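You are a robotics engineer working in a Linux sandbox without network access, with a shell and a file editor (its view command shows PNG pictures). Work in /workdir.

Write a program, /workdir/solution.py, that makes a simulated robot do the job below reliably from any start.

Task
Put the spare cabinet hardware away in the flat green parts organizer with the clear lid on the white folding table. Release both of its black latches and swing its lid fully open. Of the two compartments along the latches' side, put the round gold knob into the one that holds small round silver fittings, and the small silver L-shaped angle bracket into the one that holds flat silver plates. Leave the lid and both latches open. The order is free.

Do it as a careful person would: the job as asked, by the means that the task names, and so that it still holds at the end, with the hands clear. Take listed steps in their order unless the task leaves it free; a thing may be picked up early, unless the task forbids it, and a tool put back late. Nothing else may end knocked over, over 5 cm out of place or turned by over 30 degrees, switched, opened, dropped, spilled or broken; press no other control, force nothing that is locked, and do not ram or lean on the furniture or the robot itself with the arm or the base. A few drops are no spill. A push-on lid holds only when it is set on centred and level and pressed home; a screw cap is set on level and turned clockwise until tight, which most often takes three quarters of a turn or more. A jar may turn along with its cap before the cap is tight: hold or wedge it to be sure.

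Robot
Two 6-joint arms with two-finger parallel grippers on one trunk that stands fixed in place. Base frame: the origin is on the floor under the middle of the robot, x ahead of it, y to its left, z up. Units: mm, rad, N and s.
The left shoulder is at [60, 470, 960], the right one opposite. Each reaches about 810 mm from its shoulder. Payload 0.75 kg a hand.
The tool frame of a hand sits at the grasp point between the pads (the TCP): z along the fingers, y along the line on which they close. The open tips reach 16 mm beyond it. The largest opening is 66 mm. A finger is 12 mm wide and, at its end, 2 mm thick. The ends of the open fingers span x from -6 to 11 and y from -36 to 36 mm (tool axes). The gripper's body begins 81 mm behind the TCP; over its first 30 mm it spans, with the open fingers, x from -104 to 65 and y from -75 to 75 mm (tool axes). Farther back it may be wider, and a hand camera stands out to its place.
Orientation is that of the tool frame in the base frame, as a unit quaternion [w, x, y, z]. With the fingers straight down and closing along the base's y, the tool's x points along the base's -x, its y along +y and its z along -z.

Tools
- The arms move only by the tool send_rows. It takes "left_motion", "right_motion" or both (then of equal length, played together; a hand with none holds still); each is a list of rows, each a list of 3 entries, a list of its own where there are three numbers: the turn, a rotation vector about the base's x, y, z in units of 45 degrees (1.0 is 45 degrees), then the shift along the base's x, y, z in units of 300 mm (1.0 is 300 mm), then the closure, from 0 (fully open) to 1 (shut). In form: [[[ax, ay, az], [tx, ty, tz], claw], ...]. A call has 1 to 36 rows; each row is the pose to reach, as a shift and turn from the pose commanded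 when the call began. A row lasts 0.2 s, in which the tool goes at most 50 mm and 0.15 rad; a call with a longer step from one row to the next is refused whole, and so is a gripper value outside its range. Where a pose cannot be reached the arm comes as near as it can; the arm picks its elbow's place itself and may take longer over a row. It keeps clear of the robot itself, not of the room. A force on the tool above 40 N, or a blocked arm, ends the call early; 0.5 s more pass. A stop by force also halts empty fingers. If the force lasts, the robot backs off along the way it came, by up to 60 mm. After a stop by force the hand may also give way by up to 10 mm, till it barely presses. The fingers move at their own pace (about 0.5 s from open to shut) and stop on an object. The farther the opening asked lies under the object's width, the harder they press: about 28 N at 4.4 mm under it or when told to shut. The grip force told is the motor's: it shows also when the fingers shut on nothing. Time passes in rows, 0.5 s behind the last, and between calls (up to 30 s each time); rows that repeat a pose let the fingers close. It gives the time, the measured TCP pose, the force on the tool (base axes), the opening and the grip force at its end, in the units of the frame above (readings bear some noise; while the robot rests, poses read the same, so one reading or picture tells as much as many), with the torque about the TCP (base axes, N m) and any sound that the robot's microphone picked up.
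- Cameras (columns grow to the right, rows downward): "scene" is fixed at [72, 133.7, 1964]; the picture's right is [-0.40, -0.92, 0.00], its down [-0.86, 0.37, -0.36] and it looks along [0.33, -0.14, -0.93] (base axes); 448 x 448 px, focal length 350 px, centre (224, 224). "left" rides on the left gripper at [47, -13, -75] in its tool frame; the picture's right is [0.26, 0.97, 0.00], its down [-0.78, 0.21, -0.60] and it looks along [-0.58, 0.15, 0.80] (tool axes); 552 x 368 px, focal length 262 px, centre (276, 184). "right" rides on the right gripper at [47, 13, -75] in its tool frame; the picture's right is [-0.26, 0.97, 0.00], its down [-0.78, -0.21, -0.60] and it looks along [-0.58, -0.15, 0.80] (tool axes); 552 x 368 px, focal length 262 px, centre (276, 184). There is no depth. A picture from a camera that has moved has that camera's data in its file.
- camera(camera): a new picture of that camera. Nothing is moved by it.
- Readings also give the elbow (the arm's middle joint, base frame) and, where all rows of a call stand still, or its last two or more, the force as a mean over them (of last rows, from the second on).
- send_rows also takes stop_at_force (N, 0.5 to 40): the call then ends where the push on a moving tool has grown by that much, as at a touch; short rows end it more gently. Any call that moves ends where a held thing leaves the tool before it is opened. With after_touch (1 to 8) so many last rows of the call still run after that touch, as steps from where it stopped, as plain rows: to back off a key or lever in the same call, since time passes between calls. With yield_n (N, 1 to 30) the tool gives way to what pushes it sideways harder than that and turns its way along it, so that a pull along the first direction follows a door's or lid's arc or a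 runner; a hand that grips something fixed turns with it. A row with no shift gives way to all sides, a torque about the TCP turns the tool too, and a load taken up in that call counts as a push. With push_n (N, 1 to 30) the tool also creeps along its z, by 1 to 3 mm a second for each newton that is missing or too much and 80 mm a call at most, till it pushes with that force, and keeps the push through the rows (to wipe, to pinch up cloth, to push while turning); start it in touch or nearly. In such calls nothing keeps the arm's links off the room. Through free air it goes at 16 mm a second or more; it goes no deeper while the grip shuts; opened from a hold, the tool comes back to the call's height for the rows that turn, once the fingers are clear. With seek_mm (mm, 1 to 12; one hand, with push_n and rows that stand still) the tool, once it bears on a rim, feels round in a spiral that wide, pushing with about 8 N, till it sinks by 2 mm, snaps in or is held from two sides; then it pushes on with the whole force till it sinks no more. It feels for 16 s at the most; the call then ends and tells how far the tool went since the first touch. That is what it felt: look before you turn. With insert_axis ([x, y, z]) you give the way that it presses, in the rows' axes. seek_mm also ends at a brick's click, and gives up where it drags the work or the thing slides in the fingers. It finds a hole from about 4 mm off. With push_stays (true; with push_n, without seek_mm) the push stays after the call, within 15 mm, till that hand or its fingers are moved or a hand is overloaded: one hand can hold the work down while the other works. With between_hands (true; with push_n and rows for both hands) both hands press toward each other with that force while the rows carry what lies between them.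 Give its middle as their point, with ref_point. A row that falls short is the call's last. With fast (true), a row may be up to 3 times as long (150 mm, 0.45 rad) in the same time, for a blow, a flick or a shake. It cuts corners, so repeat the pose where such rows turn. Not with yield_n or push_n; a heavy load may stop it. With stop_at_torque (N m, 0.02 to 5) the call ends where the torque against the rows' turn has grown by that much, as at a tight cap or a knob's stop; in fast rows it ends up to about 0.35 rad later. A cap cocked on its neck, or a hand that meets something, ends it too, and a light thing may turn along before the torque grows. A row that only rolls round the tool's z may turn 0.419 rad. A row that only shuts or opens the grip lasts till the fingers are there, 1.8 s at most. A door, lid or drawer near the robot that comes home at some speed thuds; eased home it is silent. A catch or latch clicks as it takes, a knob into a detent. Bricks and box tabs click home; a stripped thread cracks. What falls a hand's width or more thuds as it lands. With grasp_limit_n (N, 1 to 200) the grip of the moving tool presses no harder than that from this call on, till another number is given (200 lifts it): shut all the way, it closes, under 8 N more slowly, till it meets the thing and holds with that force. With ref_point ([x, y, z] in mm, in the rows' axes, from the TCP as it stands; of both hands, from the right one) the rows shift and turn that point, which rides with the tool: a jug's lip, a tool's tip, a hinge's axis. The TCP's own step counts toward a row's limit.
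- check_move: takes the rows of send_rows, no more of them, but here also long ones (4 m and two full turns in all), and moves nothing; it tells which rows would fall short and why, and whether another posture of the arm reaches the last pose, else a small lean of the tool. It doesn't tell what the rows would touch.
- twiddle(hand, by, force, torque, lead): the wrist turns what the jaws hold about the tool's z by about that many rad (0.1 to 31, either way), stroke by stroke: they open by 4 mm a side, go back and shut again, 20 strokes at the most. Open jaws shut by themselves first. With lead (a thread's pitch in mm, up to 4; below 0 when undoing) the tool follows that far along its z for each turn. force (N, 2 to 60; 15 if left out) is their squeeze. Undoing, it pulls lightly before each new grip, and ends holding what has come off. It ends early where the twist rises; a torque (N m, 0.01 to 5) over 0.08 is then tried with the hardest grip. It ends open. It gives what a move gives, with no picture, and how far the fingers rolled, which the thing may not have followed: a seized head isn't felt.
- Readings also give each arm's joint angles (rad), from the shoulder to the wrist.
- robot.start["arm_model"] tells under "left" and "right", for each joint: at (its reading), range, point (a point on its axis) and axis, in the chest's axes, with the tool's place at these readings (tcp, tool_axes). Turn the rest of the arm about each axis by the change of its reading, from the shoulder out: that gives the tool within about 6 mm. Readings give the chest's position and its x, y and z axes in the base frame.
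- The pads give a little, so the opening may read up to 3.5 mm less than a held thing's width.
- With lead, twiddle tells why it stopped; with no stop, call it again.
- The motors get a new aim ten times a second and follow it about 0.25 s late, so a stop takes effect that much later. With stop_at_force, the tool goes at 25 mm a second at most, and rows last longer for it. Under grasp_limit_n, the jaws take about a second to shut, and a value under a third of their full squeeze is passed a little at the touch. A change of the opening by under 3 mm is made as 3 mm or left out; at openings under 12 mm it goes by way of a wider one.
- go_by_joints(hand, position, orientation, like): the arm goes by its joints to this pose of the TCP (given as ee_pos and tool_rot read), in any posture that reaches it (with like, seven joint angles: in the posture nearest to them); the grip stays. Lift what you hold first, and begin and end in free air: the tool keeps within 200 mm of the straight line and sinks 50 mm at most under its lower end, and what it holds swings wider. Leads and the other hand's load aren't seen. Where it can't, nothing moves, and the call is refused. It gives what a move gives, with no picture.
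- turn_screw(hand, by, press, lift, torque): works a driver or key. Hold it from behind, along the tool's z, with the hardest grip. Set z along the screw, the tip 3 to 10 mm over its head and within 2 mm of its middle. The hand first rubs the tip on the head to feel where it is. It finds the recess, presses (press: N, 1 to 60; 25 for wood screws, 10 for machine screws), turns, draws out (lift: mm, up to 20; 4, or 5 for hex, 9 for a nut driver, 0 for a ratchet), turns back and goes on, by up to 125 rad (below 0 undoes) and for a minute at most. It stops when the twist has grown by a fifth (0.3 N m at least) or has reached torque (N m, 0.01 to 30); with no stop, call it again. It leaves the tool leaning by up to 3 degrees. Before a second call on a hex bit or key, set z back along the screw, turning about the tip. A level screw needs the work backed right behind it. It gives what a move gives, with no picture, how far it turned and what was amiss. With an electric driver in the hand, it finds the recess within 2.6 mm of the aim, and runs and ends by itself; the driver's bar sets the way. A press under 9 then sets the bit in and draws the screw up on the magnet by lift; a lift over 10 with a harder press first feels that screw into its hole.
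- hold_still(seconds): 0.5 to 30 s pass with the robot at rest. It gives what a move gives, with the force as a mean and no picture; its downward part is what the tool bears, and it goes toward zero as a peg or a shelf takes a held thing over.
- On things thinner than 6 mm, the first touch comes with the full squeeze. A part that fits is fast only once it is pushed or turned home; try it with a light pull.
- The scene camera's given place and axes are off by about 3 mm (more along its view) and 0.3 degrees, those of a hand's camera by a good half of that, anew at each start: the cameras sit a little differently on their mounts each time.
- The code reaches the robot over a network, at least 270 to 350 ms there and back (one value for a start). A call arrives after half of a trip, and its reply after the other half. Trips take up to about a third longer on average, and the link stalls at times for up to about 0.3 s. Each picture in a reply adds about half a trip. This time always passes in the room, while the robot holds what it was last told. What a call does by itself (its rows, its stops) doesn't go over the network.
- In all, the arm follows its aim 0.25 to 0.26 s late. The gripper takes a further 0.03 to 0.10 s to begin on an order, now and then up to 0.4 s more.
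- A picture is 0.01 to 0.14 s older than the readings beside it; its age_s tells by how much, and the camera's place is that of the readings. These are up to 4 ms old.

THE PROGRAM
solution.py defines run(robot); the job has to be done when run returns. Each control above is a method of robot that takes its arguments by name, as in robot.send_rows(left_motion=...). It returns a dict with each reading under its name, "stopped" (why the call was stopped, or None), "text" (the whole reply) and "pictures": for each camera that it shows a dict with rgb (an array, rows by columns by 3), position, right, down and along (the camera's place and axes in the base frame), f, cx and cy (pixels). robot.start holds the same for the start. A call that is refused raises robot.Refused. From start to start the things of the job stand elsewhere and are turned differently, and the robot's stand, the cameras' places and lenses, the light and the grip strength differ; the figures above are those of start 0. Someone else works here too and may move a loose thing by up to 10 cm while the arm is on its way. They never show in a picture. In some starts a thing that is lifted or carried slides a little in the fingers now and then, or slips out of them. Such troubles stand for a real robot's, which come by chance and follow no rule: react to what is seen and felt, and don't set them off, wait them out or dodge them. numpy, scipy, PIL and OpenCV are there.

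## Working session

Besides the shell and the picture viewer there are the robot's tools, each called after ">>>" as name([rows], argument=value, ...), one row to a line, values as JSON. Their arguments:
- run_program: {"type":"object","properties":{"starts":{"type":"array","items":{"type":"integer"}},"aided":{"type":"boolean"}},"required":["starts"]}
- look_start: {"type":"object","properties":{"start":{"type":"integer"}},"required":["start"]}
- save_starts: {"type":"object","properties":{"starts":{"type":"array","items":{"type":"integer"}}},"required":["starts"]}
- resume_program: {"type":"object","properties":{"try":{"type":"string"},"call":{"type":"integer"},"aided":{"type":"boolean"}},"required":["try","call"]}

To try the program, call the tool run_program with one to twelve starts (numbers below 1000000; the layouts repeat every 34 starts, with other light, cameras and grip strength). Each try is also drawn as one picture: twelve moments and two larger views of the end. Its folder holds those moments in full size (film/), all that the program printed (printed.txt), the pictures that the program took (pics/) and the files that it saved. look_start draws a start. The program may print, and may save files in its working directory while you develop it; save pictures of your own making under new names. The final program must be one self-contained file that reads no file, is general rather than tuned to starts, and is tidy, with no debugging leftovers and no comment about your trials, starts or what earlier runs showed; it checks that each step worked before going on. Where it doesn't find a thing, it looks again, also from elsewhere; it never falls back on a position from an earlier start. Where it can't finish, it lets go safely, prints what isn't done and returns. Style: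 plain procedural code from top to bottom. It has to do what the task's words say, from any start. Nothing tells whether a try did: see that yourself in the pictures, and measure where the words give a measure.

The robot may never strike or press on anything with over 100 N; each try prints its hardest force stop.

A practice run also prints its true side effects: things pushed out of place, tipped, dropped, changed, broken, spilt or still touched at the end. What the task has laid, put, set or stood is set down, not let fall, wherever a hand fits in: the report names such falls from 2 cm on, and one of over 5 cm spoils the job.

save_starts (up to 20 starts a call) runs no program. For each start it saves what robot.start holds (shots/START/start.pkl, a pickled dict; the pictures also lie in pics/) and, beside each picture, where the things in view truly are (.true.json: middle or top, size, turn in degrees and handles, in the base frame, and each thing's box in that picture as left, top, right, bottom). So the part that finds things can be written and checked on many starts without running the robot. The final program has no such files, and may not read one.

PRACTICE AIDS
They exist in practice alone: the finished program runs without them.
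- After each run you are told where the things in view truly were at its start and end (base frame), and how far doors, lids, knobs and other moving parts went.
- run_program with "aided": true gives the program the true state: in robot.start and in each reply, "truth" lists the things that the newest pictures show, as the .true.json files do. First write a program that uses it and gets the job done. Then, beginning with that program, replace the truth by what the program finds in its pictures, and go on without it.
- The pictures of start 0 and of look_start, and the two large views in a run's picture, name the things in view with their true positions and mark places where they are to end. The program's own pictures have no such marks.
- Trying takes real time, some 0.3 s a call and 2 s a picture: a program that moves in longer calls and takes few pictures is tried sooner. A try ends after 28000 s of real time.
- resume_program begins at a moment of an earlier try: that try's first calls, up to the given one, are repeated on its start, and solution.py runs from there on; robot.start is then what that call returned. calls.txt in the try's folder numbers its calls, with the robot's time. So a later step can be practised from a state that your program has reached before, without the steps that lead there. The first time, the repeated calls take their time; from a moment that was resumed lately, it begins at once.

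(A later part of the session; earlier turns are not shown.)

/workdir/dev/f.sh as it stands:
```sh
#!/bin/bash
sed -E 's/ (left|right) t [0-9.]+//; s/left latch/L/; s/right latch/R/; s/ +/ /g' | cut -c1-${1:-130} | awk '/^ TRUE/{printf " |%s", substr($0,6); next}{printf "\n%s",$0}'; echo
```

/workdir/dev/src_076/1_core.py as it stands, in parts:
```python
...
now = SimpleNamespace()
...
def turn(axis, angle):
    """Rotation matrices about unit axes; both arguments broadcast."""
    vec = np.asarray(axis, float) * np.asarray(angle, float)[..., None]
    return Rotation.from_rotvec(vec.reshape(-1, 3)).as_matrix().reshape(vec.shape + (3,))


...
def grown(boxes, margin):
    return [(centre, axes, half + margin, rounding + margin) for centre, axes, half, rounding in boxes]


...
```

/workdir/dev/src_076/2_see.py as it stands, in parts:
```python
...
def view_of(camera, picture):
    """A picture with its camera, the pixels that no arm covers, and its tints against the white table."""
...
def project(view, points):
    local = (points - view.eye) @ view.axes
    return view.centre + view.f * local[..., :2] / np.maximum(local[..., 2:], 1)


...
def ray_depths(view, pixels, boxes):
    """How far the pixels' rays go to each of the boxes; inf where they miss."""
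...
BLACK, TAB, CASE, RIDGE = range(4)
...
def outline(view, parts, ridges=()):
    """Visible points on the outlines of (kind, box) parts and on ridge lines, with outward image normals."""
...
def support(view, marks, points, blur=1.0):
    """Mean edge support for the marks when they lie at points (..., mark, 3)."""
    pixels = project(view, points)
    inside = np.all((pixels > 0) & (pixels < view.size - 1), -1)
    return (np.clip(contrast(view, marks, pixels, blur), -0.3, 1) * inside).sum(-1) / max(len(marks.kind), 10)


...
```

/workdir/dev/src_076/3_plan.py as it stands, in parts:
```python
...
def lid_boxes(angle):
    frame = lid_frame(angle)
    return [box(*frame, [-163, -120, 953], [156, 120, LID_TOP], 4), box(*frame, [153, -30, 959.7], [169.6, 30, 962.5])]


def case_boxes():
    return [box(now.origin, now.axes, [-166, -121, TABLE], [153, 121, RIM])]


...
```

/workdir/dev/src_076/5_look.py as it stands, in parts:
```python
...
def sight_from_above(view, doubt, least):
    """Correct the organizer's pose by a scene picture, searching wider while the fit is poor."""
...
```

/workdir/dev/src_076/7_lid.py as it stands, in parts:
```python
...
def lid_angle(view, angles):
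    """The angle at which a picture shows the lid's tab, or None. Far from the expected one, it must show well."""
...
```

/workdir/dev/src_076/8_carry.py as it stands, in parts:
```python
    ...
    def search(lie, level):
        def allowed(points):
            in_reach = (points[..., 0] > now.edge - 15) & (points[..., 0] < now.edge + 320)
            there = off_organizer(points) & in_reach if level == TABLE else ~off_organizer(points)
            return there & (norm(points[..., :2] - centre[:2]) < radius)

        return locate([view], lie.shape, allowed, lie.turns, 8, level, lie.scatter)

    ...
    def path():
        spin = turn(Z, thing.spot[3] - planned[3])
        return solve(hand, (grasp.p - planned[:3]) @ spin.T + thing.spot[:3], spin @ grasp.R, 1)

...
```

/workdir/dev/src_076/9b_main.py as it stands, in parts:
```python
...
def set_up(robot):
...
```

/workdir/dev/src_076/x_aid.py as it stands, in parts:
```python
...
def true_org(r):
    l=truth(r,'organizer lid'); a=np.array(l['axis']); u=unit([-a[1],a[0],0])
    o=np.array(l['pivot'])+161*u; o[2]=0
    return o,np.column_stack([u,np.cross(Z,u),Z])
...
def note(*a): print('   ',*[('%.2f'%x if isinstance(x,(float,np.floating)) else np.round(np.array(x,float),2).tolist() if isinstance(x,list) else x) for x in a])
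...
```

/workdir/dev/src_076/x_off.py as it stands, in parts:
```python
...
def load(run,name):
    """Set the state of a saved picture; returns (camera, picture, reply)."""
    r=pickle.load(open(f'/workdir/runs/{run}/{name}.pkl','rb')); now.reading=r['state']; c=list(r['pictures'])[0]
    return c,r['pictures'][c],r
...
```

```bash
cd /workdir; cat runs/070_start4084/log.txt | dev/f.sh 150 | grep -vE "^ above|^ sight|^ spot|^eased|^set |^pressed|^lean|^open|angles" | sed -n '1,200p' | grep -n -B22 -A16 "Setback" | cut -c1-190; cat src/7_lid.py
```

```text
45- lid angle 83.03 0.79 83.03 0.79
46- swing left 11.30
47-swung 107.8 tip [-247.7 1. 1224.2] F [1.6, -2.4, -4.3] w 0.0  | L 58 R 57 lid 105 moved [-43.7 -28.1] -11.3
48- lid angle 83.00 0.82 83.00 0.82
49- swing left 11.39
50-swung 109.0 tip [-252.4 -0.2 1220. ] F [11.5, -6.2, 3.7] w 0.0  | L 58 R 57 lid 105 moved [-47.9 -26.2] -10.8
51- lid angle 82.50 0.86 82.50 0.86
52- swing left 11.31
53-swung 108.8 tip [-251.4 0.9 1219.3] F [16.2, -12.8, 11.3] w 0.0  | L 58 R 57 lid 105 moved [-52.3 -25.7] -10.8
54- lid angle 82.50 0.75 82.50 0.75
55- swing left 11.25
56-swung 109.2 tip [-253.7 1.3 1219.6] F [1.6, -6.0, -5.1] w 0.0  | L 58 R 57 lid 105 moved [-58. -24.6] -10.8
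57- lid angle 82.00 0.87 82.00 0.87
58- swing left 11.17
59-swung 109.8 tip [-256.9 -3.3 1219.8] F [15.1, -10.6, 9.0] w 0.0  | L 58 R 58 lid 105 moved [-66.7 -22.2] -10.3
60- lid angle 81.50 0.80 81.50 0.80
61- swing left 11.04
62-swung 108.6 tip [-251. 1.3 1222. ] F [0.8, -4.6, -4.0] w 0.0  | L 58 R 58 lid 105 moved [-70.2 -21.3] -10.3
63- lid angle 81.00 0.65 81.00 0.65
64- swing left 11.00
65-swung 108.5 tip [-249.9 0.5 1219.3] F [13.8, -10.7, 9.3] w 0.0  | L 58 R 58 lid 105 moved [-73.2 -20.6] -10.0
66- lid angle 81.00 0.81 81.00 0.81
67:Setback: the lid doesn't open.
68-Traceback (most recent call last):
69- File "solution.py", line 2275, in run
70- step()
71- ~~~~^^
72- File "solution.py", line 2224, in do_job
73- open_lid()
74- ~~~~~~~~^^
75- File "solution.py", line 1441, in open_lid
76- raise Trouble("the lid doesn't open")
77-<run_path>.Trouble: the lid doesn't open
78-
79- silver 0.72 0.11
80- best pose 31.57 [-71.7 -20. 0. ] -10.40
81- slide left [0. 0. 0.] 0.00
82- swing left 10.65
83-swung 103.8 tip [-227.4 -0.6 1224.7] F [6.1, -0.6, -3.5] w 0.0  | L 58 R 58 lid 105 moved [-73.2 -20.6] -10.0


# ---------------------------------------------------------------- the lid

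TAB_PINCH = np.array([166.0, 0, 961])
AJAR, OPEN_ENOUGH, FULLY_OPEN = 6, 98, 105


def on_lid(points, angles):
    """Where points (..., 3) of the shut lid are at each of the angles, as (..., angle, 3)."""
    return np.stack([origin + points @ axes.T for origin, axes in map(lid_frame, angles)], -2)


def lid_angle(view, angles):
    """The angle at which a picture shows the lid's tab, or None. Far from the expected one, it must show well."""
    values, shifts = [], now.axes[:, 1] * np.arange(-8, 8.1, 2)[:, None, None]
    for angle in angles:
        marks = outline(view, [(TAB, lid_boxes(angle)[1])])
        values.append(support(view, marks, marks.points + shifts, 0.8).max() if len(marks.kind) > 25 else 0)
    k = np.argmax(values - 0.005 * np.abs(angles - now.lid))
    note('lid angle', angles[k], values[k], angles[np.argmax(values)], max(values))
    return angles[k] if values[k] > np.interp(abs(angles[k] - now.lid), [10, 35], [0.55, 0.68]) else None


def tip_angle(hand):
    """The angle of a lid that rests on a hand's fingertips."""
    p, R = pose(hand)
    tip = (p + R @ TIP - at(*LID_HINGE)) @ now.axes
    return np.degrees(np.arctan2(tip[2], tip[0]))


def see_lid(doubt):
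    """Measure the lid's angle, from above or else with a hand's camera."""
    angles = np.arange(max(now.lid - doubt, 0), min(now.lid + doubt, FULLY_OPEN + 3), 0.5)
    angle = lid_angle(track(10), angles)
    target = on_lid(TAB_PINCH, [now.lid])[0]
    hand = min(HANDS, key=lambda hand: (not now.calibrated[hand], norm(target - SHOULDER[hand])))
    for distance in (280, 380, 200):
        if angle is None:
            goal = plan_view(hand, target, distance, unit(target - SHOULDER[hand] - 400 * Z))
            if goal is not None:
                travel(hand, goal, 0)
                angle = lid_angle(look(hand), angles)
    return angle


def plan_lift(hand, misses=0):
    """A way to pinch the lid's tab across its width, which nearly fills the open hand, and raise it.

    The hand comes down rolled: one finger passes the tab's end wide and moves up to it, then the other one follows.
    """
    tilt, lead, sense, steps = grid(np.arange(10, 65, 6), [-1, 1], [-1, 1], [0, 1, 2])
    out, across = now.axes[:, 0], now.axes[:, 1]
    level = tool_axes(np.arctan2(sense * across[1], sense * across[0]), np.radians(sense * tilt))
    aside, back = lead[:, None] * across, -level[:, :, 2]
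    rolled = turn(np.cross(back, aside), np.radians(15)) @ level
    R = np.stack([rolled] * 4 + [level] * 8, 1)
    angles = np.linspace(0, [20, 28, 36], 6).T
    tab = np.array([on_lid(TAB_PINCH, row) for row in angles])[steps]
    wide, high = np.array([[7, 7, 7, -2, -2], [60, 14, -7, -7, -9]])[:, :, None]
    finger = tab[:, :1] + (30 + wide) * aside[:, None] + high * back[:, None] + 1.5 * out
    way_in = finger - 33 * (lead * sense)[:, None, None] * R[:, :5, :, 1] - apply(R[:, :5], TIP)
    p = tab - 10 * back[:, None] - apply(level, TIP)[:, None]
    p = np.concatenate([way_in, p, p[:, -1:] + 18 * back[:, None] + 22 * unit(tab[:, -1:] - at(*LID_HINGE))], 1)
    q = solve(hand, p, R)
    cost = 0.008 * (tilt - 24) ** 2 + strain(q).max(1) + 4 * (2 - steps) + np.abs(q[:, 0, 5] - joints(hand)[5])
    cost += 20 * np.maximum(apply(rolled, mount(hand)[1][:, 2])[:, 2] + 0.5, 0) + variety(misses, len(cost))
    k = np.flatnonzero(continuous(q))
    gap = np.minimum(room_gap(hand, q[k], 66, neighbour_boxes(45), FINGERS).min(1) - 8,
                     room_gap(hand, q[k, :6], 66, case_boxes() + lid_boxes(0), FINGERS).min(1) - 6)
    if not np.any(gap > 0):
        return None
    cost[k] += np.where(gap > 0, np.maximum(12 - gap, 0), np.inf)
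    k = k[np.argmin(cost[k])]
    return plan_of(hand, cost[k], p[k], R[k])


def lift(plan):
    """Pinch the tab, raise it and let it go."""
    hand = plan.hand
    travel(hand, path_of(plan)[0], 0)
    if sight(hand, 6) is None:
        return
    follow(hand, path_of(plan)[1:2])
    sight(hand, 2)
    path, held = path_of(plan), True
    for q in path[1:6]:
        if held:
            follow(hand, q[None])
            settle(hand, q, 2.5)
            p, R = true_pose(hand, q)
            held = (p - pose(hand)[0]) @ R[:, 2] < 6
            tell(hand, 'to tab')
    spy(hand)
    if held:
        grip(hand, 0, grasp_limit_n=16)
        held = 44 < width(hand) < 62
        tell(hand, 'pinch')
    if held:
        follow(hand, path[6:-1])
        tell(hand, 'raised')
        now.lid = tip_angle(hand) if width(hand) > 30 else AJAR
    grip(hand, 66, grasp_limit_n=200)
    if held:
        follow(hand, path[-1:])
    else:
        reach(hand, pose(hand)[0] - 50 * pose(hand)[1][:, 2])
    spy(hand)


def plan_swing(hand, last=FULLY_OPEN):
    """A way to push the partly open lid on to an angle, from inside with the shut fingertips."""
    angles = np.linspace(np.interp(now.lid, [12, 20, 80], [7, 11, 71]), last, 9)
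    spare = np.interp(now.lid, [12, 20], [6, 20])
    R = attitudes(105, 15, 6)
    k, u, v, share = grid(range(len(R)), [70, 120], [-85, 0, 85], [0, 0.5, 1])
    keep = tilt_of(R)[k] > 40
    k, u, v, share = k[keep], u[keep], v[keep], share[keep]
    R = turn(-now.axes[:, 1], np.radians(share[:, None] * (angles - last))) @ R[k, None]
    into = (R[..., 2] * np.array([lid_frame(angle)[1][:, 2] for angle in angles])).sum(-1)
    keep = into.min(1) > -0.05
    R, u, v = R[keep], u[keep], v[keep]
    tips = on_lid(np.stack([u, v, 0 * u + 950], -1), angles)
    tips = np.concatenate([tips[:, :1] - 60 * R[:, :1, :, 2], tips], 1)
    R = np.concatenate([R[:, :1], R], 1)
    p = tips - apply(R, TIP)
    q = solve(hand, p, R)
    cost = 0.2 * (120 - u) + 0.05 * np.abs(v) + strain(q).max(1) + 3 * norm(np.diff(q, axis=1)).sum(1)
    cost += 4 * norm(q[:, 0] - PARKED[hand]) + 0.1 * np.maximum(150 - (tips - 215 * R[..., 2])[..., 0].min(1), 0)
    cost[~continuous(q)] = np.inf

    def clear(i):
        gap = room_gap(hand, q[i], 0, neighbour_boxes(45) + organizer_boxes()[:-2]).min(1)
        gap = np.minimum(gap, room_gap(hand, q[i, :2], 0, lid_boxes(now.lid)).min(1)) - spare
        for step, angle in enumerate(angles):
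            gap = np.minimum(gap, room_gap(hand, q[i, step + 1], 0, lid_boxes(angle), FINGERS) - 10)
        return gap > 0

    k = first_that(cost, clear, most=1200)
    return None if k is None else plan_of(hand, cost[k], p[k], R[k])


def swing(plan):
    """Push the lid over, and come back the same way."""
    hand, path = plan.hand, path_of(plan)
    travel(hand, path[0], 1)
    if follow(hand, path[1:]):
        settle(hand, path[-1], 4)
    now.lid = np.clip(tip_angle(hand), now.lid, FULLY_OPEN)
    tell(hand, 'swung %.1f' % tip_angle(hand))
    spy('scene')
    anchor(hand)
    follow(hand, path[np.nanargmin(norm(path - joints(hand)))::-1])


def shut_if_ajar():
    """Press a lid that stands ajar shut again: only so can the organizer be slid, or the tab be pinched anew."""
    if not AJAR <= now.lid < 60:
        return
    strokes = on_lid(np.stack(grid([60, -10], [-70, 0, 70], [LID_TOP]), -1), np.linspace(now.lid + 15, 0, 6))
    plan = best_of(plan_stroke(points, neighbour_boxes(), 15) for points in strokes)
    if plan is not None:
        take_turn(plan.hand)
        travel(plan.hand, plan.path[0], 1)
        if follow(plan.hand, plan.path[1:]):
            settle(plan.hand, plan.path[-1], 3)
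        tell(plan.hand, 'pressed shut')
        rise(plan.hand, 55)
        now.lid = 0
        now.lid = see_lid(FULLY_OPEN) or 0
        spy('scene')
    if not lid_is_shut():
        raise Trouble("the lid is stuck half open")


def open_lid():
    """Raise the lid by its tab and push it over, until it is seen to be fully open."""
    last, swings, misses = FULLY_OPEN - 0.5, 0, 0
    for _ in range(9):
        shut = lid_is_shut()
        plan = best_of(plan_lift(hand, misses) if shut else plan_swing(hand, last) for hand in HANDS)
        if plan is None:
            make_room()
            continue
        note('lift' if shut else 'swing', plan.hand, plan.cost)
        take_turn(plan.hand)
        if shut:
            lift(plan)
        else:
            swing(plan)
            swings += 1
        # The hand tells a small angle better than a picture does, unless the lid has left it.
        angle = see_lid(45)
        if angle is not None and (not shut or abs(angle - now.lid) > 8):
            now.lid = min(angle, FULLY_OPEN)
        if now.lid >= max(FULLY_OPEN - 1 - 2 * swings, OPEN_ENOUGH):
            return
        if lid_is_shut():
            misses += 1
            check_latches(misses > 1)
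            make_room()
        elif not shut:
            last = min(last + min(FULLY_OPEN - now.lid, 4), FULLY_OPEN + 5)
    raise Trouble("the lid doesn't open")
```

```bash
cd /workdir; cat runs/070_start4084/log.txt | dev/f.sh 150 | grep -vE "^ sight|^ spot|^eased|^set |^pressed|^lean|^open|angles" | grep -A14 "raised" | cut -c1-170; cat runs/070_start4084/log.txt | dev/f.sh 150 | grep -vE "^ sight|^ spot|^eased|^set |^pressed|^lean|^open|angles" | grep -A22 "^ silver 0.72" | cut -c1-170;  ls runs/070_start4084/pics | grep png | sed 's/.png//' | tr '\n' ' '; grep -h "lid angle" runs/06[89]*/log.txt runs/070*/log.txt | awk '$3>60{print $3,$4}' | sort -n | tr '\n' ';'
```

```text
raised tip [ 138.4 -1.4 1058.6] F [-16.1, -21.8, -12.9] w 59.6  | L 57 R 57 lid 20 moved [-43.7 -28.1] -11.3
 above 0.95 [ 0.2 0.2 -0. -0.2]
 lid angle 19.00 1.00 4.50 1.00
 swing left 26.65
swung 103.5 tip [-227.1 -82.8 1228.8] F [-0.1, -1.9, -6.1] w 0.0  | L 57 R 57 lid 101 moved [-43.7 -28.1] -11.3
 above 0.97 [ 0. -0.1 -0.1 1. ]
 lid angle 83.03 0.79 83.03 0.79
 swing left 11.30
swung 107.8 tip [-247.7 1. 1224.2] F [1.6, -2.4, -4.3] w 0.0  | L 58 R 57 lid 105 moved [-43.7 -28.1] -11.3
 above 0.97 [ 0. -0. -0. 1.]
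 lid angle 83.00 0.82 83.00 0.82
 swing left 11.39
swung 109.0 tip [-252.4 -0.2 1220. ] F [11.5, -6.2, 3.7] w 0.0  | L 58 R 57 lid 105 moved [-47.9 -26.2] -10.8
 above 0.97 [0.3 0.4 0.1 1. ]
 lid angle 82.50 0.86 82.50 0.86
 silver 0.72 0.11
 above 0.92 [-0. -0. 0. 1.3]
 best pose 31.57 [-71.7 -20. 0. ] -10.40
 slide left [0. 0. 0.] 0.00
 swing left 10.65
swung 103.8 tip [-227.4 -0.6 1224.7] F [6.1, -0.6, -3.5] w 0.0  | L 58 R 58 lid 105 moved [-73.2 -20.6] -10.0
 above 0.98 [0. 0. 0. 1.2]
 lid angle 81.29 0.71 81.29 0.71
 swing left 10.88
swung 108.0 tip [-247.9 1.1 1221.1] F [1.4, -1.4, -5.8] w 0.0  | L 58 R 58 lid 105 moved [-73.2 -20.6] -10.0
 above 0.98 [ 0. 0. -0. 1.1]
 lid angle 81.00 0.82 81.00 0.82
 swing left 10.96
swung 108.8 tip [-251.2 0. 1219.5] F [17.0, -12.0, 11.1] w 0.0  | L 58 R 58 lid 105 moved [-77.6 -20.1] -10.0
 above 0.99 [0.2 0.3 0.1 1.2]
 lid angle 81.00 0.72 81.00 0.72
 swing left 10.91
swung 108.9 tip [-251.4 1.6 1217.3] F [17.5, -10.6, 10.9] w 0.0  | L 58 R 58 lid 105 moved [-81.8 -18.2] -9.5
 above 1.00 [0.3 0.4 0.1 1.2]
 lid angle 80.50 0.83 80.50 0.83
 swing left 10.85
swung 109.2 tip [-252.5 0.7 1217.4] F [0.1, -3.0, -6.8] w 0.0  | L 58 R 58 lid 105 moved [-86.6 -16.7] -9.5
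 above 1.00 [0.3 0.4 0.1 1.2]
000_left 000_right 000_scene 001_scene 005_scene 006_scene 009_left 021_scene 022_scene 034_scene 035_scene 038_left 051_left 062_left 064_left 067_left 068_left 070_left 077_left 082_left 084_left 085_left 088_left 098_left 107_left 109_left 112_left 113_left 115_left 124_left 128_left 131_left 132_left 134_scene 137_right 139_right 141_right 158_right 163_right 166_scene 169_scene 172_scene 176_scene 179_scene 184_scene 187_scene 191_scene 194_scene 198_scene 201_scene 206_scene 209_scene 213_scene 216_scene 220_scene 223_scene 228_scene 229_scene 234_scene 237_scene 241_scene 244_scene 248_scene 251_scene 255_scene 258_scene 262_scene 265_scene 267_left 269_scene 271_left 274_left 277_left 281_left 289_left 301_left 302_left 304_left 308_left 316_left 328_left 329_left 331_scene 333_left 334_left 336_left 344_left 348_left 350_left 351_left 353_left 354_left 357_left 365_left 369_left 371_left 372_left 374_scene 383_scene 385_scene 386_scene 387_scene 388_scene 389_scene 390_scene 392_left 394_scene 395_scene 61.50 0.56;62.00 0.55;62.50 0.55;63.00 0.56;63.00 0.58;63.50 0.56;64.10 0.55;64.45 0.55;74.99 0.47;80.50 0.61;80.50 0.83;81.00 0.65;81.00 0.72;81.00 0.81;81.00 0.82;81.29 0.71;81.50 0.80;82.00 0.87;82.50 0.75;82.50 0.86;83.00 0.82;83.03 0.79;87.13 0.17;92.63 0.19;93.13 0.30;96.50 0.11;101.39 1.00;102.00 1.00;102.13 0.97;102.49 0.96;102.50 1.00;102.76 1.00;102.93 1.00;102.95 1.00;103.07 0.83;103.13 1.00;103.16 1.00;103.19 1.00;103.26 1.00;103.30 1.00;103.30 1.00;103.33 1.00;103.33 1.00;103.43 0.99;103.57 0.70;103.76 1.00;103.76 1.00;103.80 1.00;103.92 1.00;103.92 1.00;103.95 0.84;103.95 1.00;103.95 1.00;103.95 1.00;103.95 1.00;103.99 1.00;104.13 1.00;104.13 1.00;104.16 1.00;104.23 1.00;104.26 1.00;104.26 1.00;104.30 1.00;104.39 1.00;104.47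 1.00;104.47 1.00;104.48 1.00;104.49 1.00;104.49 1.00;104.61 1.00;104.61 1.00;104.63 0.91;104.63 0.97;104.66 0.98;104.66 1.00;104.73 1.00;104.77 1.00;104.77 1.00;104.89 1.00;104.94 1.00;104.94 1.00;104.98 1.00;105.00 1.00;105.00 1.00;105.03 1.00;105.06 1.00;106.00 1.00;106.50 0.92;
```

```bash
cd /workdir; sed -n '/^def outline/,/^def align/p' src/2_see.py; sed -n '/^def lid_boxes/,/^def /p' src/2_see.py;  cat > dev/p34.py <<'E'
exec(open('/workdir/dev/all.py').read())
import json,builtins
print=builtins.print
def pic(d,n):
    j=json.load(open(f'{d}/pics/{n}.json')); j={k:(np.array(v) if isinstance(v,list) else v) for k,v in j.items()}; j['rgb']=np.array(Image.open(f'{d}/pics/{n}.png').convert('RGB')); return j
E
cat runs/070_start4084/pics/176_scene.json; cat runs/070_start4084/pics/000_scene.json
```

```text
def outline(view, parts, ridges=()):
    """Visible points on the outlines of (kind, box) parts and on ridge lines, with outward image normals."""
    found = [box_edges(shape, 7, 28) if kind == CASE else box_edges(shape, 3) for kind, shape in parts]
    found += [(np.linspace(a, b, 36), np.tile(unit(b - a), (36, 1))) for a, b in ridges]
    kinds = np.array([kind for kind, _ in parts] + [RIDGE] * len(ridges))
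    kind = np.repeat(kinds, [len(points) for points, _ in found])
    points, ways = (np.concatenate(part) for part in zip(*found))
    pixels = project(view, points)
    normal = unit(project(view, points + ways) - pixels + 1e-9)[:, ::-1] * [1, -1]
    boxes = [shape for _, shape in parts]
    seen = []
    for sign in (-1, 1):
        depths = ray_depths(view, pixels + 0.5 * sign * normal, boxes)
        seen.append(np.where(np.isfinite(depths.min(-1)), kinds[depths.argmin(-1)], -1))
    inner, outer = seen[0] == kind, seen[1] == kind
    keep = ((inner != outer) | (kind == RIDGE)) & in_sight(view, points)
    keep &= ray_depths(view, pixels, boxes).min(-1) > norm(points - view.eye) - 3
    normal[outer] *= -1
    return SimpleNamespace(points=points[keep], normal=normal[keep], kind=kind[keep])


def contrast(view, marks, pixels, blur):
    """How well the picture shows each mark's edge at pixels (..., mark, 2); about 1 for a clear one."""
    channels = {BLACK: -view.light / 0.35, TAB: view.green / 0.035, CASE: view.green / 0.025,
                RIDGE: (view.light + 3 * view.green) / 0.12}
    value = np.zeros(pixels.shape[:-1], np.float32)
    for kind in np.unique(marks.kind):
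        image, mine = cv2.GaussianBlur(channels[kind], (0, 0), blur), marks.kind == kind
        here, step = pixels[..., mine, :], (0.6 + 1.3 * blur) * marks.normal[mine]
        if kind == RIDGE:
            step = step + 2 * view.f / norm(marks.points[mine] - view.eye)[:, None] * marks.normal[mine]
        inner, outer = sample(image, here - step), sample(image, here + step)
        edge = sample(image, here) - np.maximum(inner, outer) if kind == RIDGE else inner - outer
        if kind == BLACK:
            # Before a dark background, a faint step either way counts.
            faint = np.minimum(2.3 * np.abs(edge), 0.8)
            edge = np.where(np.minimum(inner, outer) > 2.15, np.maximum(edge, faint), edge)
        value[..., mine] = edge
    return value


def support(view, marks, points, blur=1.0):
    """Mean edge support for the marks when they lie at points (..., mark, 3)."""
    pixels = project(view, points)
    inside = np.all((pixels > 0) & (pixels < view.size - 1), -1)
    return (np.clip(contrast(view, marks, pixels, blur), -0.3, 1) * inside).sum(-1) / max(len(marks.kind), 10)


def moved(points, pivot, motion):
    """Points turned about the pivot by motion[:3] and shifted by motion[3:]; motions may be stacked."""
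    R = Rotation.from_rotvec(motion[..., :3]).as_matrix()
    return (points - pivot) @ inverse(R) + (pivot + motion[..., None, 3:])


def displaced(view, pivot, motion):
    """The view from which the model looks as it would after the motion."""
    R = Rotation.from_rotvec(motion[:3]).as_matrix()
    other = SimpleNamespace(**vars(view))
    other.eye, other.axes = pivot + R.T @ (view.eye - pivot - motion[3:]), R.T @ view.axes
    return other


def refine(view, model, pivot, motions, shares):
    """Pull the model onto the nearest edges. Returns the motions' shares and their edge support."""
    for span in (6.0, 3.5, 2.0, 2.0):
        marks = outline(displaced(view, pivot, shares @ motions), *model)
        if len(marks.kind) < 12:
            return shares, 0.0
        steps = np.arange(-span, span + 0.1, 0.25)
        start = project(view, moved(marks.points, pivot, shares @ motions))
        profile = contrast(view, marks, start + steps[:, None, None] * marks.normal, 0.9)
        best = (profile * np.exp(-0.5 * (steps[:, None] / (1.5 * span)) ** 2)).argmax(0)
        trust = np.clip(profile.max(0), 0, 1) ** 2 * (np.abs(steps[best]) < span - 0.1)
        goal = start + steps[best, None] * marks.normal
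        for _ in range(5):
            trial = shares @ motions + np.vstack([np.zeros(6), 1e-3 * motions])
            miss = ((project(view, moved(marks.points, pivot, trial)) - goal) * marks.normal).sum(-1)
            slope = (miss[1:] - miss[0]) / 1e-3
            weight = 0.3 * trust / (1 + (miss[0] / (0.3 * span)) ** 2) ** 2
            shares = shares - np.linalg.solve((slope * weight) @ slope.T + np.eye(len(shares)),
                                              (slope * weight) @ miss[0] + shares)
    return shares, support(view, marks, moved(marks.points, pivot, shares @ motions))


def align(view, model, pivot, motions):
{"position": [523.6, 188.3, 1976.9], "right": [-0.4574, 0.8893, 0.0], "down": [0.8639, 0.4443, -0.2372], "along": [-0.211, -0.1085, -0.9715], "f": 558.1, "cx": 224.0, "cy": 224.0, "age_s": 0.095}{"position": [523.6, 188.3, 1976.9], "right": [-0.4574, 0.8893, 0.0], "down": [0.8639, 0.4443, -0.2372], "along": [-0.211, -0.1085, -0.9715], "f": 558.1, "cx": 224.0, "cy": 224.0, "age_s": 0.119}
```

```bash
cd /workdir; export OMP_NUM_THREADS=1; cat >> dev/p34.py <<'E'
d='runs/070_start4084'
st=pickle.load(open(d+'/start.pkl','rb'))
set_up(SimpleNamespace(start=st))
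o,A=true_org(st); now.origin=o+A[:,:2]@np.array([-43.7,-28.1]); now.axes=turn(Z,np.radians(-11.3))@A
now.latch={-1:58,1:57}; now.lid=105
p=pic(d,'179_scene'); v=view_of('scene',p)
print(sight_from_above(v,4,0.5))
shifts = now.axes[:, 1] * np.arange(-8, 8.1, 2)[:, None, None]
im=cv2.resize(p['rgb'],None,fx=4,fy=4,interpolation=cv2.INTER_CUBIC); im2=im.copy()
for a in np.arange(74,112,2.0):
    m=outline(v,[(TAB,lid_boxes(a)[1])]); print(a,len(m.kind),np.round(support(v,m,m.points+shifts,0.8).max(),2) if len(m.kind) else None, project(v,lid_boxes(a)[1][0]))
for a,c in((83,(255,0,0)),(105,(0,0,255))):
    m=outline(v,[(TAB,lid_boxes(a)[1])])
    for x,y in project(v,m.points): cv2.circle(im2,(int(4*x+2),int(4*y+2)),1,c,-1)
Image.fromarray(cv2.resize(np.hstack([im,im2]),None,fx=0.45,fy=0.45,interpolation=cv2.INTER_AREA)).save('dev/sheet0.png')
E
python dev/p34.py
```

```text
    above 0.97 [-0.8  0.4  0.1  0.9]
True
74.0 54 0.04 [238.3 346.7]
76.0 54 0.23 [243.1 354.3]
78.0 54 -0.08 [247.9 362.2]
80.0 53 0.03 [252.9 370.1]
82.0 53 0.03 [257.8 378.2]
84.0 72 0.34 [262.9 386.4]
86.0 72 0.04 [268.  394.7]
88.0 53 0.04 [273.1 403.1]
90.0 53 0.07 [278.2 411.5]
92.0 54 0.18 [283.3 419.9]
94.0 54 0.16 [288.4 428.3]
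96.0 39 0.1 [293.5 436.6]
98.0 27 0.08 [298.5 445. ]
100.0 15 0.52 [303.5 453.2]
102.0 2 0.03 [308.3 461.3]
104.0 0 None [313.1 469.3]
106.0 0 None [317.8 477.1]
108.0 0 None [322.3 484.7]
110.0 0 None [326.7 492.2]
```

View /workdir/dev/sheet0.png

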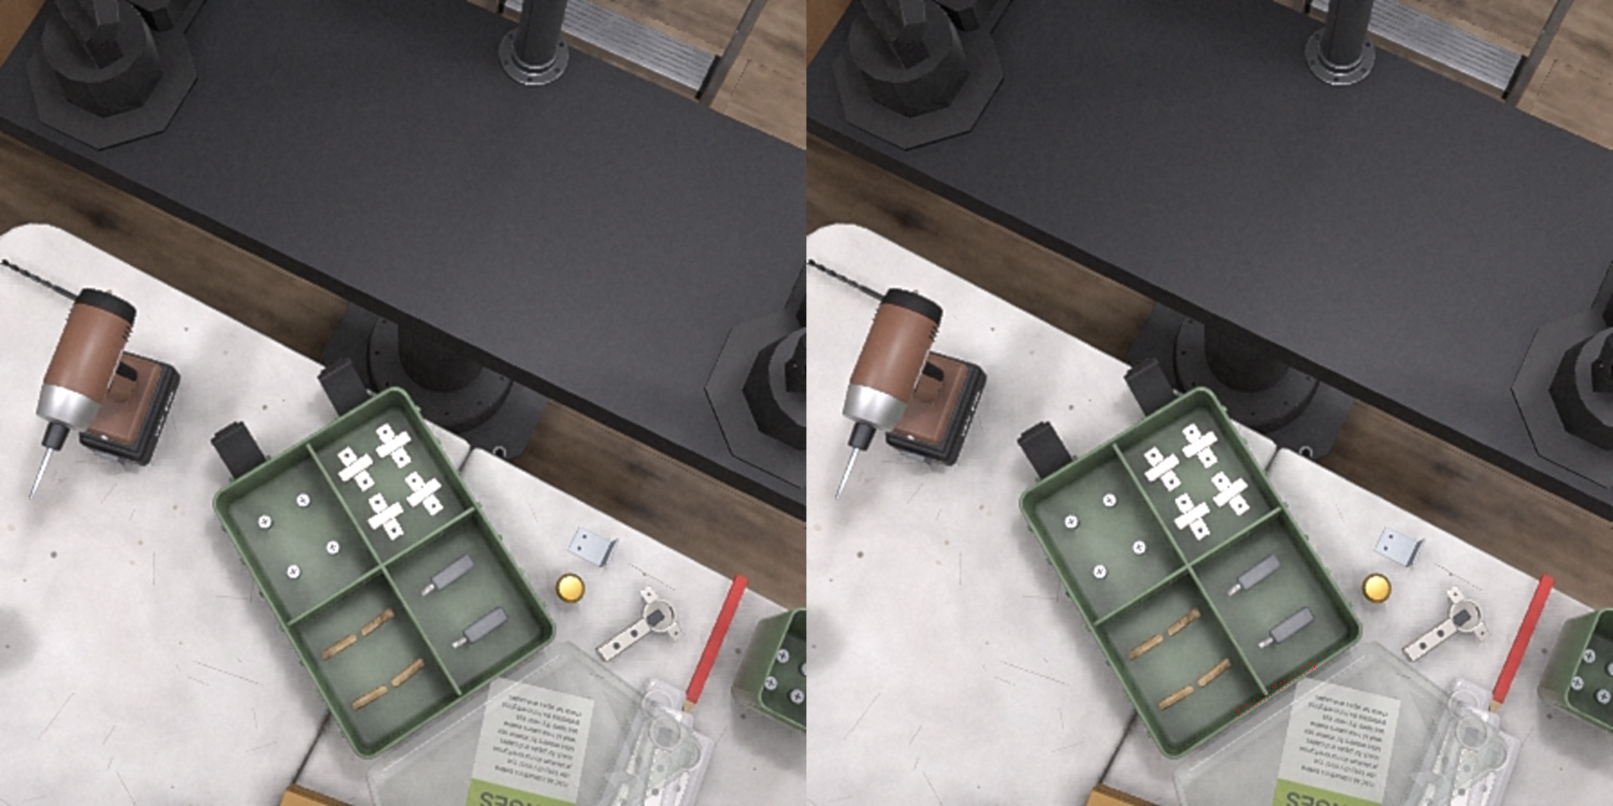

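```bash
cd /workdir; sed -n '/^def ray_depths/,/^def outline/p' src/2_see.py | head -30; grep -n "def case_boxes" -A8 src/*.py | head -14; grep -n "see_lid\|lid_angle" src/*.py; python - <<'E'
import glob,re
out=[]
for f in sorted(glob.glob('/workdir/runs/0[4-7]*/log.txt')):
    t=None
    for l in open(f):
        m=re.search(r'TRUE.*lid (-?\d+)',l)
        if m: t=int(m.group(1))
        m=re.search(r'lid angle ([\d.]+) (-?[\d.]+)',l)
        if m and t is not None: out.append((float(m.group(1)),float(m.group(2)),t,f.split('/')[3]))
print(len(out))
good=[o for o in out if abs(o[0]-o[2])<7]; bad=[o for o in out if abs(o[0]-o[2])>=7 and o[1]>0.5 and '4084' not in o[3]]
print('true, weak:',[(o[0],o[1],o[2]) for o in good if o[1]<0.92])
print('false:',bad)
E
```

```text
def ray_depths(view, pixels, boxes):
    """How far the pixels' rays go to each of the boxes; inf where they miss."""
    ray, depths = rays(view, pixels), []
    for centre, axes, half, _ in boxes:
        ends = (np.array([-half, half])[:, None] - (view.eye - centre) @ axes) / (ray @ axes + 1e-12)
        near, far = ends.min(0).max(-1), ends.max(0).min(-1)
        depths.append(np.where((near < far) & (far > 0), near, np.inf))
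    return np.stack(depths, -1)


def without(view, boxes):
    """The view less the pixels that some boxes cover."""
    pixels, clear = coarse_pixels(view), view.clear
    for shape in boxes:
        free = np.isinf(ray_depths(view, pixels.reshape(-1, 2), [shape])).reshape(pixels.shape[:2])
        clear = clear * cv2.resize(free.astype(np.float32), view.size.tolist())
    return SimpleNamespace(**{**vars(view), "clear": clear})


# ---------------------------------------------------------------- finding things by colour and shape

# For light, green and warm: the tint rises from nothing to full, stays, and falls off again.
TINTS = {
    "case": [(-1.1, -0.8, -0.3, -0.15), (0.008, 0.025, 0.09, 0.14), (-0.14, -0.08, 0.06, 0.12)],
    "cup": [(-9, -8, -0.5, -0.3), (0.05, 0.1, 0.3, 0.4), (-0.25, -0.15, 0.15, 0.25)],
    "brown": [(-1.6, -1.2, -0.2, 0), (-0.16, -0.12, -0.035, -0.015), (0.1, 0.2, 0.5, 0.6)],
    "black": [(-9, -8, -0.8, -0.55), (-0.15, -0.08, 0.05, 0.1), (-0.3, -0.2, 0.1, 0.2)],
    "gold": [(-9, -8, 8, 9), (0.05, 0.1, 0.3, 0.4), (0.15, 0.4, 8, 9)],
    "steel": [(-1.2, -0.8, 8, 9), (-0.06, -0.03, 0.015, 0.03), (-0.3, -0.2, -0.06, -0.025)],
    "white": [(-0.45, -0.3, 8, 9), (-0.04, -0.025, 0.02, 0.03), (-0.07, -0.04, 0.08, 0.14)]}
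src/3_plan.py:30:def case_boxes():
src/3_plan.py-31-    return [box(now.origin, now.axes, [-166, -121, TABLE], [153, 121, RIM])]
src/3_plan.py-32-
src/3_plan.py-33-
src/3_plan.py-34-def wall_boxes():
src/3_plan.py-35-    """The open case's four outer walls and its two dividers."""
src/3_plan.py-36-    sides = [([-166, -121], [-150, 121]), ([146, -121], [153, 121]), ([-166, -121], [153, -111]),
src/3_plan.py-37-             ([-166, 111], [153, 121]), ([-6, -121], [3, 121]), ([-166, -3], [153, 3])]
src/3_plan.py-38-    return [box(now.origin, now.axes, low + [TABLE], high + [RIM]) for low, high in sides]
src/5_look.py:153:            now.lid = now.lid if lid_angle(view, np.arange(3.0)) is None else 0
src/7_lid.py:14:def lid_angle(view, angles):
src/7_lid.py:32:def see_lid(doubt):
src/7_lid.py:35:    angle = lid_angle(track(10), angles)
src/7_lid.py:43:                angle = lid_angle(look(hand), angles)
src/7_lid.py:170:        now.lid = see_lid(FULLY_OPEN) or 0
src/7_lid.py:193:        angle = see_lid(45)
src/9b_main.py:69:    before, angle = now.lid, see_lid(12) or see_lid(FULLY_OPEN)
344
true, weak: [(36.5, 0.79, 36), (35.5, 0.91, 36), (0.0, 0.83, 0), (36.5, 0.79, 38), (35.0, 0.81, 36), (35.0, 0.81, 36), (0.0, 0.86, 0), (35.5, 0.67, 37), (37.0, 0.83, 38), (26.5, 0.76, 28), (35.0, 0.84, 36), (0.0, 0.86, 0), (35.0, 0.88, 36), (18.5, 0.9, 19), (36.5, 0.81, 37), (0.0, 0.87, 0), (0.0, 0.83, 1), (103.68, 0.86, 104), (104.18, 0.76, 105), (27.5, 0.83, 26), (106.7, 0.86, 105), (35.5, 0.9, 36), (16.0, 0.85, 18), (27.0, 0.9, 28), (27.0, 0.91, 28), (9.5, 0.72, 13), (6.5, 0.69, 13), (9.0, 0.75, 12), (10.5, 0.81, 13), (9.5, 0.79, 13), (9.0, 0.77, 13), (0.0, 0.9, 0), (11.5, 0.8, 13), (11.5, 0.82, 13), (12.0, 0.87, 12), (12.0, 0.66, 14), (36.0, 0.86, 35), (36.0, 0.87, 37), (0.0, 0.0,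 0), (27.5, 0.86, 27), (27.0, 0.9, 28), (26.0, 0.81, 28), (35.0, 0.86, 37), (104.56, 0.67, 105), (36.0, 0.89, 35), (101.79, 0.7, 103), (103.5, 0.55, 104), (101.0, 0.05, 105), (104.5, 0.7, 105), (34.0, 0.87, 35), (36.5, 0.86, 38), (36.5, 0.73, 36), (0.0, 0.88, 0), (17.5, 0.86, 18), (27.0, 0.87, 29), (36.5, 0.91, 36), (33.5, 0.86, 35), (19.0, 0.69, 19), (18.0, 0.79, 18), (103.95, 0.84, 104), (0.0, 0.91, 0), (0.5, 0.9, 0), (19.5, 0.82, 22), (103.07, 0.83, 104), (103.57, 0.7, 105), (34.0, 0.88, 35), (35.0, 0.82, 36), (15.5, 0.74, 18), (34.5, 0.8, 35), (25.5, 0.8, 26), (35.5, 0.87, 37), (35.0, 0.84, 36), (36.5, 0.81, 36), (104.63, 0.91, 105)]
false: [(8.0, 0.97, 0, '048_start39'), (22.0, 0.7, 30, '048_start39'), (0.0, 0.93, 28, '052_start1036'), (0.0, 0.9, 37, '052_start1038'), (0.0, 0.69, 26, '052_start1046'), (6.5, 0.68, 14, '052_start1057'), (0.0, 0.88, 14, '052_start1057'), (7.0, 0.72, 14, '052_start1057'), (0.0, 0.9, 14, '052_start1057'), (0.0, 0.9, 13, '052_start1057'), (0.0, 0.88, 13, '052_start1057'), (0.0, 0.9, 12, '052_start1057'), (0.0, 0.91, 13, '052_start1057'), (0.5, 0.87, 13, '052_start1057'), (1.5, 0.9, 13, '052_start1057'), (7.0, 0.7, 15, '052_start1057'), (0.5, 0.89, 15, '052_start1057'), (0.0, 0.9, 13, '052_start1057'), (0.5, 0.92, 13, '052_start1057'), (64.43, 0.55, 105, '052_start1091'), (85.5, 0.51, 104, '065_start2101'), (64.1, 0.55, 105, '068_start3063'), (63.0, 0.58, 105, '068_start3063'), (63.5, 0.56, 105, '068_start3063'), (63.0, 0.56, 105, '068_start3063'), (62.0, 0.55, 105, '068_start3063'), (61.5, 0.56, 105, '068_start3063'), (62.5, 0.55, 105, '068_start3063'), (64.45, 0.55, 104, '069_start3063'), (10.5, 0.65, 18, '069_start4083'), (0.0, 0.93, 18, '069_start4083'), (10.0, 0.68, 19, '069_start4083'), (10.0, 0.69, 18, '069_start4083')]
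```

```bash
cd /workdir; cat runs/069_start4083/log.txt | dev/f.sh 150 | grep -vE "^ sight|^ spot|^eased|^set |^pressed [0-9]|^lean|^open|angles|^ above|to tab" | grep -A34 "raised" | cut -c1-150 | head -60; sed -n 142,157p src/5_look.py; sed -n 62,100p src/9b_main.py
```

```text
raised tip [ 134.7 1.6 1059.2] F [-19.5, 22.6, -9.4] w 59.8  | L 60 R 60 lid 18 moved [-11.3 30.4] 55.9
 lid angle 10.50 0.65 10.50 0.65
 check latch -1 60.00
 check latch 1 60.00
pressed shut tip [ 59.3 0. 978.3] F [-4.5, -5.8, 10.7] w 0.0 
 lid angle 0.00 0.93 0.00 0.93 | L 60 R 60 lid -0 moved [-14.1 30.2] 55.9
 best pose 69.81 [-14.8 29.3 0. ] 55.54
 delivery knob 27.32
 delivery bracket 12.53
 slide left [0. 0. 0.] 0.00
 lift left 22.42
pinch tip [157.5 0.4 956. ] F [12.4, -15.4, -0.5] w 60.5 
raised tip [ 136.7 -1.2 1058.2] F [-16.3, 21.7, -10.5] w 60.2  | L 60 R 60 lid 19 moved [-15.7 23.7] 58.8
 lid angle 10.00 0.68 10.00 0.68
 check latch -1 60.00
 latch -1 55.00
 spread -1 right 7.77 21.14
in tip [172.1 -67.5 953.9] F [-14.7, -15.4, -4.4] w 0.0 
pried tip [173.2 -67.4 955. ] F [-13.4, -20.6, -1.0] w 17.0  | L 60 R 60 lid -0 moved [-21.4 15.8] 58.2 | L 60 R 60 lid -0 moved [-21.4 15.8] 58.2
 latch -1 60.00
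 check latch 1 60.00
 latch 1 60.00
 spread 1 right 1.76 8.60
in tip [175.3 63.8 954.4] F [-0.8, -1.8, -8.3] w 0.0 
pried tip [175.4 63.5 955.2] F [0.9, 1.1, -6.0] w 19.2  | L 60 R 60 lid 0 moved [-21.3 14.4] 58.2 | L 60 R 60 lid -0 moved [-21.3 14.4] 58.2
 latch 1 60.00
pressed shut tip [ 56.8 -3.2 979.1] F [9.8, 0.1, 29.6] w 0.0 
 lid angle 0.00 0.91 1.00 0.91 | L 60 R 60 lid -0 moved [-19.4 16.7] 58.2
 best pose 79.21 [-5. 32.5 0. ] 56.00
 delivery knob 34.57
 delivery bracket 20.11
 slide left [22.2 -4.2 0. ] -1.70
 leg [22.2 -4.2 -3.7]
drag tip [127.3 -0.8 981.3] F [12.8, 11.4, 15.2] w 0.0 
dragged tip [148.4 -9.5 980.8] F [-14.2, -19.3, 11.0] w 0.0 
 slide left [ 0.8 -4.1 0. ] 2.68
 leg [ 0.8 -4.1 5.8]
drag tip [-124.3 -92.9 980.1] F [18.4, 5.7, 14.7] w 0.0 
dragged tip [-121.3 -103.3 979.6] F [-21.2, -9.0, 9.6] w 0.0 
 slide left [2. 1.7 0. ] 0.40
 lift left 22.61
pinch tip [157.9 0.1 958.7] F [7.6, -1.2, 12.5] w 59.8 
raised tip [ 136. 1.9 1057.6] F [-17.4, 21.0, -8.4] w 60.2  | L 60 R 60 lid 18 moved [-8.4 30.4] 56.5
 lid angle 10.00 0.69 10.00 0.69
 check latch -1 60.00
 latch -1 55.00
 spread -1 right 9.34 21.14
in tip [173.6 -63.7 956.3] F [15.1, 20.0, 6.6] w 0.0 
pried tip [173.7 -64.1 957.2] F [-15.9, -20.8, -1.0] w 16.6  | L 60 R 60 lid -0 moved [-14.8 23. ] 55.9 | L 60 R 60 lid -0 moved [-13.4 23.1] 55.9
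 latch -1 60.00
 check latch 1 60.00
 latch 1 60.00
 spread 1 right 1.75 8.60
in tip [171.8 68.8 946.8] F [11.5, 14.4, -0.9] w 0.0 
pried tip [176.4 65.1 950.7] F [-11.9, -19.2, -3.8] w 14.7  | L 60 R 60 lid 0 moved [-11.1 21.2] 55.9 | L 60 R 60 lid 0 moved [-11.1 21.2] 55.9
 latch 1 60.00
pressed shut tip [ 58.2 -0.6 978.7] F [7.7, 1.1, 28.5] w 0.0 
 lid angle 0.50 0.90 1.00 0.90 | L 60 R 60 lid -0 moved [-10.5 22. ] 55.9
 best pose 73.63 [-10.7 21.3 0. ] 55.13
 delivery knob 25.46
def track(doubt):
    """Find the organizer again from above, after it may have moved by `doubt` mm."""
    for hand in HANDS:
        park(hand)
    for attempt in range(3):
        if attempt == 2 and not search_organizer():
            break
        view = look("scene")
        if sight_from_above(view, doubt, 0.48):
            return view
        if find_organizer(view):
            now.lid = now.lid if lid_angle(view, np.arange(3.0)) is None else 0
            return view
    raise Trouble("the organizer isn't found")


            return
        shut_if_ajar()
        slide(*best_pose(costs, per_degree), lambda: not out_of_place(9) and lid_gap(now.lid) > 5)


def check_lid():
    """The lid may have sunk back since it was opened; then it is pushed over again."""
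    before, angle = now.lid, see_lid(12) or see_lid(FULLY_OPEN)
    now.lid = before if angle is None else min(angle, FULLY_OPEN)
    if now.lid < OPEN_ENOUGH:
        raise Trouble("the lid hasn't stayed open")
    if now.lid < min(before - 2, FULLY_OPEN - 3.5):
        open_lid()


def get_bearings():
    """Find the organizer and what stands round it, and keep its pose as its home."""
    view = look("scene")
    if not find_organizer(view):
        if not search_organizer():
            raise Trouble("the organizer isn't found")
        view = track(10)
    survey(view, now.beside)
    now.home = now.origin, now.axes


def do_job():
    """Do whatever is left of the job."""
    if now.home is None:
        get_bearings()
    if len(now.things) == 2:
        tell_compartments(track(4))
    if lid_is_shut() and min(now.latch.values()) < 30:
        make_room()
        for side in (1, -1):
            if now.latch[side] < 30:
                open_latch(side)
    if now.lid < OPEN_ENOUGH:
        make_room()
```

```bash
cd /workdir; python - <<'E'
s=open('src/7_lid.py').read()
a=s.index('def lid_angle'); b=s.index('def tip_angle')
s=s[:a]+'''def lid_angle(view, angles):
    """The angle at which a picture shows the lid's tab, or None. Away from the expected one, it must show well."""
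    values, shifts = [], now.axes[:, 1] * np.arange(-8, 8.1, 2)[:, None, None]
    for angle in angles:
        marks = outline(view, [(TAB, lid_boxes(angle)[1])])
        # High over the open case, the green tab can't be told from the walls behind it.
        backed = angle > 40 and np.isfinite(ray_depths(view, project(view, marks.points), grown(case_boxes(), 8))).any()
        usable = len(marks.kind) > 25 and not backed
        values.append(support(view, marks, marks.points + shifts, 0.8).max() if usable else 0)
    k = np.argmax(values - 0.005 * np.abs(angles - now.lid))
    note('lid angle', angles[k], values[k], angles[np.argmax(values)], max(values), 'expected', now.lid)
    return angles[k] if values[k] > np.interp(abs(angles[k] - now.lid), [5, 8], [0.55, 0.79]) else None


'''+s[b:]
open('src/7_lid.py','w').write(s)
E
export OMP_NUM_THREADS=1; cat dev/all.py; cat >> dev/p34.py <<'E'
print(lid_angle(v,np.arange(60,108,0.5))); print(open('log.txt').read()[-200:] if __import__('os').path.exists('log.txt') else '')
E
python dev/p34.py | tail -4; rm -f log.txt
for r in 4082 4083 4081; do echo == $r; cat runs/070_start$r/log.txt | dev/f.sh 190 | grep -B4 -A3 "stopped" | cut -c1-200; done
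```

```text
import glob,time
exec(''.join(open(f).read() for f in sorted(glob.glob('/workdir/src/[0-9]*.py'))+['/workdir/src/x_aid.py','/workdir/src/x_off.py']))
110.0 0 None [326.7 492.2]
    lid angle 93.50 0.26 93.00 0.26 expected 105
None

== 4082
== 4083
== 4081
 spot knob [406.1 224.9 880. 0.7] 511.16 
 spot knob [405.4 224.9 880. -0.1] 465.01 
at thing tip [261.1 -18.4 886.6] F [13.4, -10.2, -2.4] w 56.2 
gripped tip [262.3 -16.8 886.2] F [10.5, -7.8, 0.2] w 28.8 
put tip [163.7 18.7 992.8] F [9.1, -8.7, 6.8] w 0.0 stopped in row 6 (left hand): the held thing left the tool; the commanded pose is now the measured one 
 LOST knob [ 372.2 128.3 1007.9] | L 58 R 60 lid 105 moved [42.6 5.4] -0.6
 above 1.00 [0.1 0. 0.1 0.3]
 spot knob [368. 148.9 880. -0.6] 198.96 
--
 slide left [-0.9 0.2 0. ] 0.49
 carry knob left 10.92 0.00 [333. 18.7 884. 5.8]
 spot knob [374.3 153.9 880. 0.5] 228.44 
 spot knob [374.6 151.2 880. 0.1] 216.71 
at thing tip [196.9 -6. 899.4] F [2.6, -2.4, 2.5] w 41.8 stopped in row 1 (left hand): the force on the tool passed its limit at 45 N (the readings are from after the stop); the commanded po
gripped tip [196.4 -5.4 902.6] F [-3.1, 3.3, 0.9] w 0.0 
 NOT HELD True
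 LOST knob [377.4 147.8 917.6]
```

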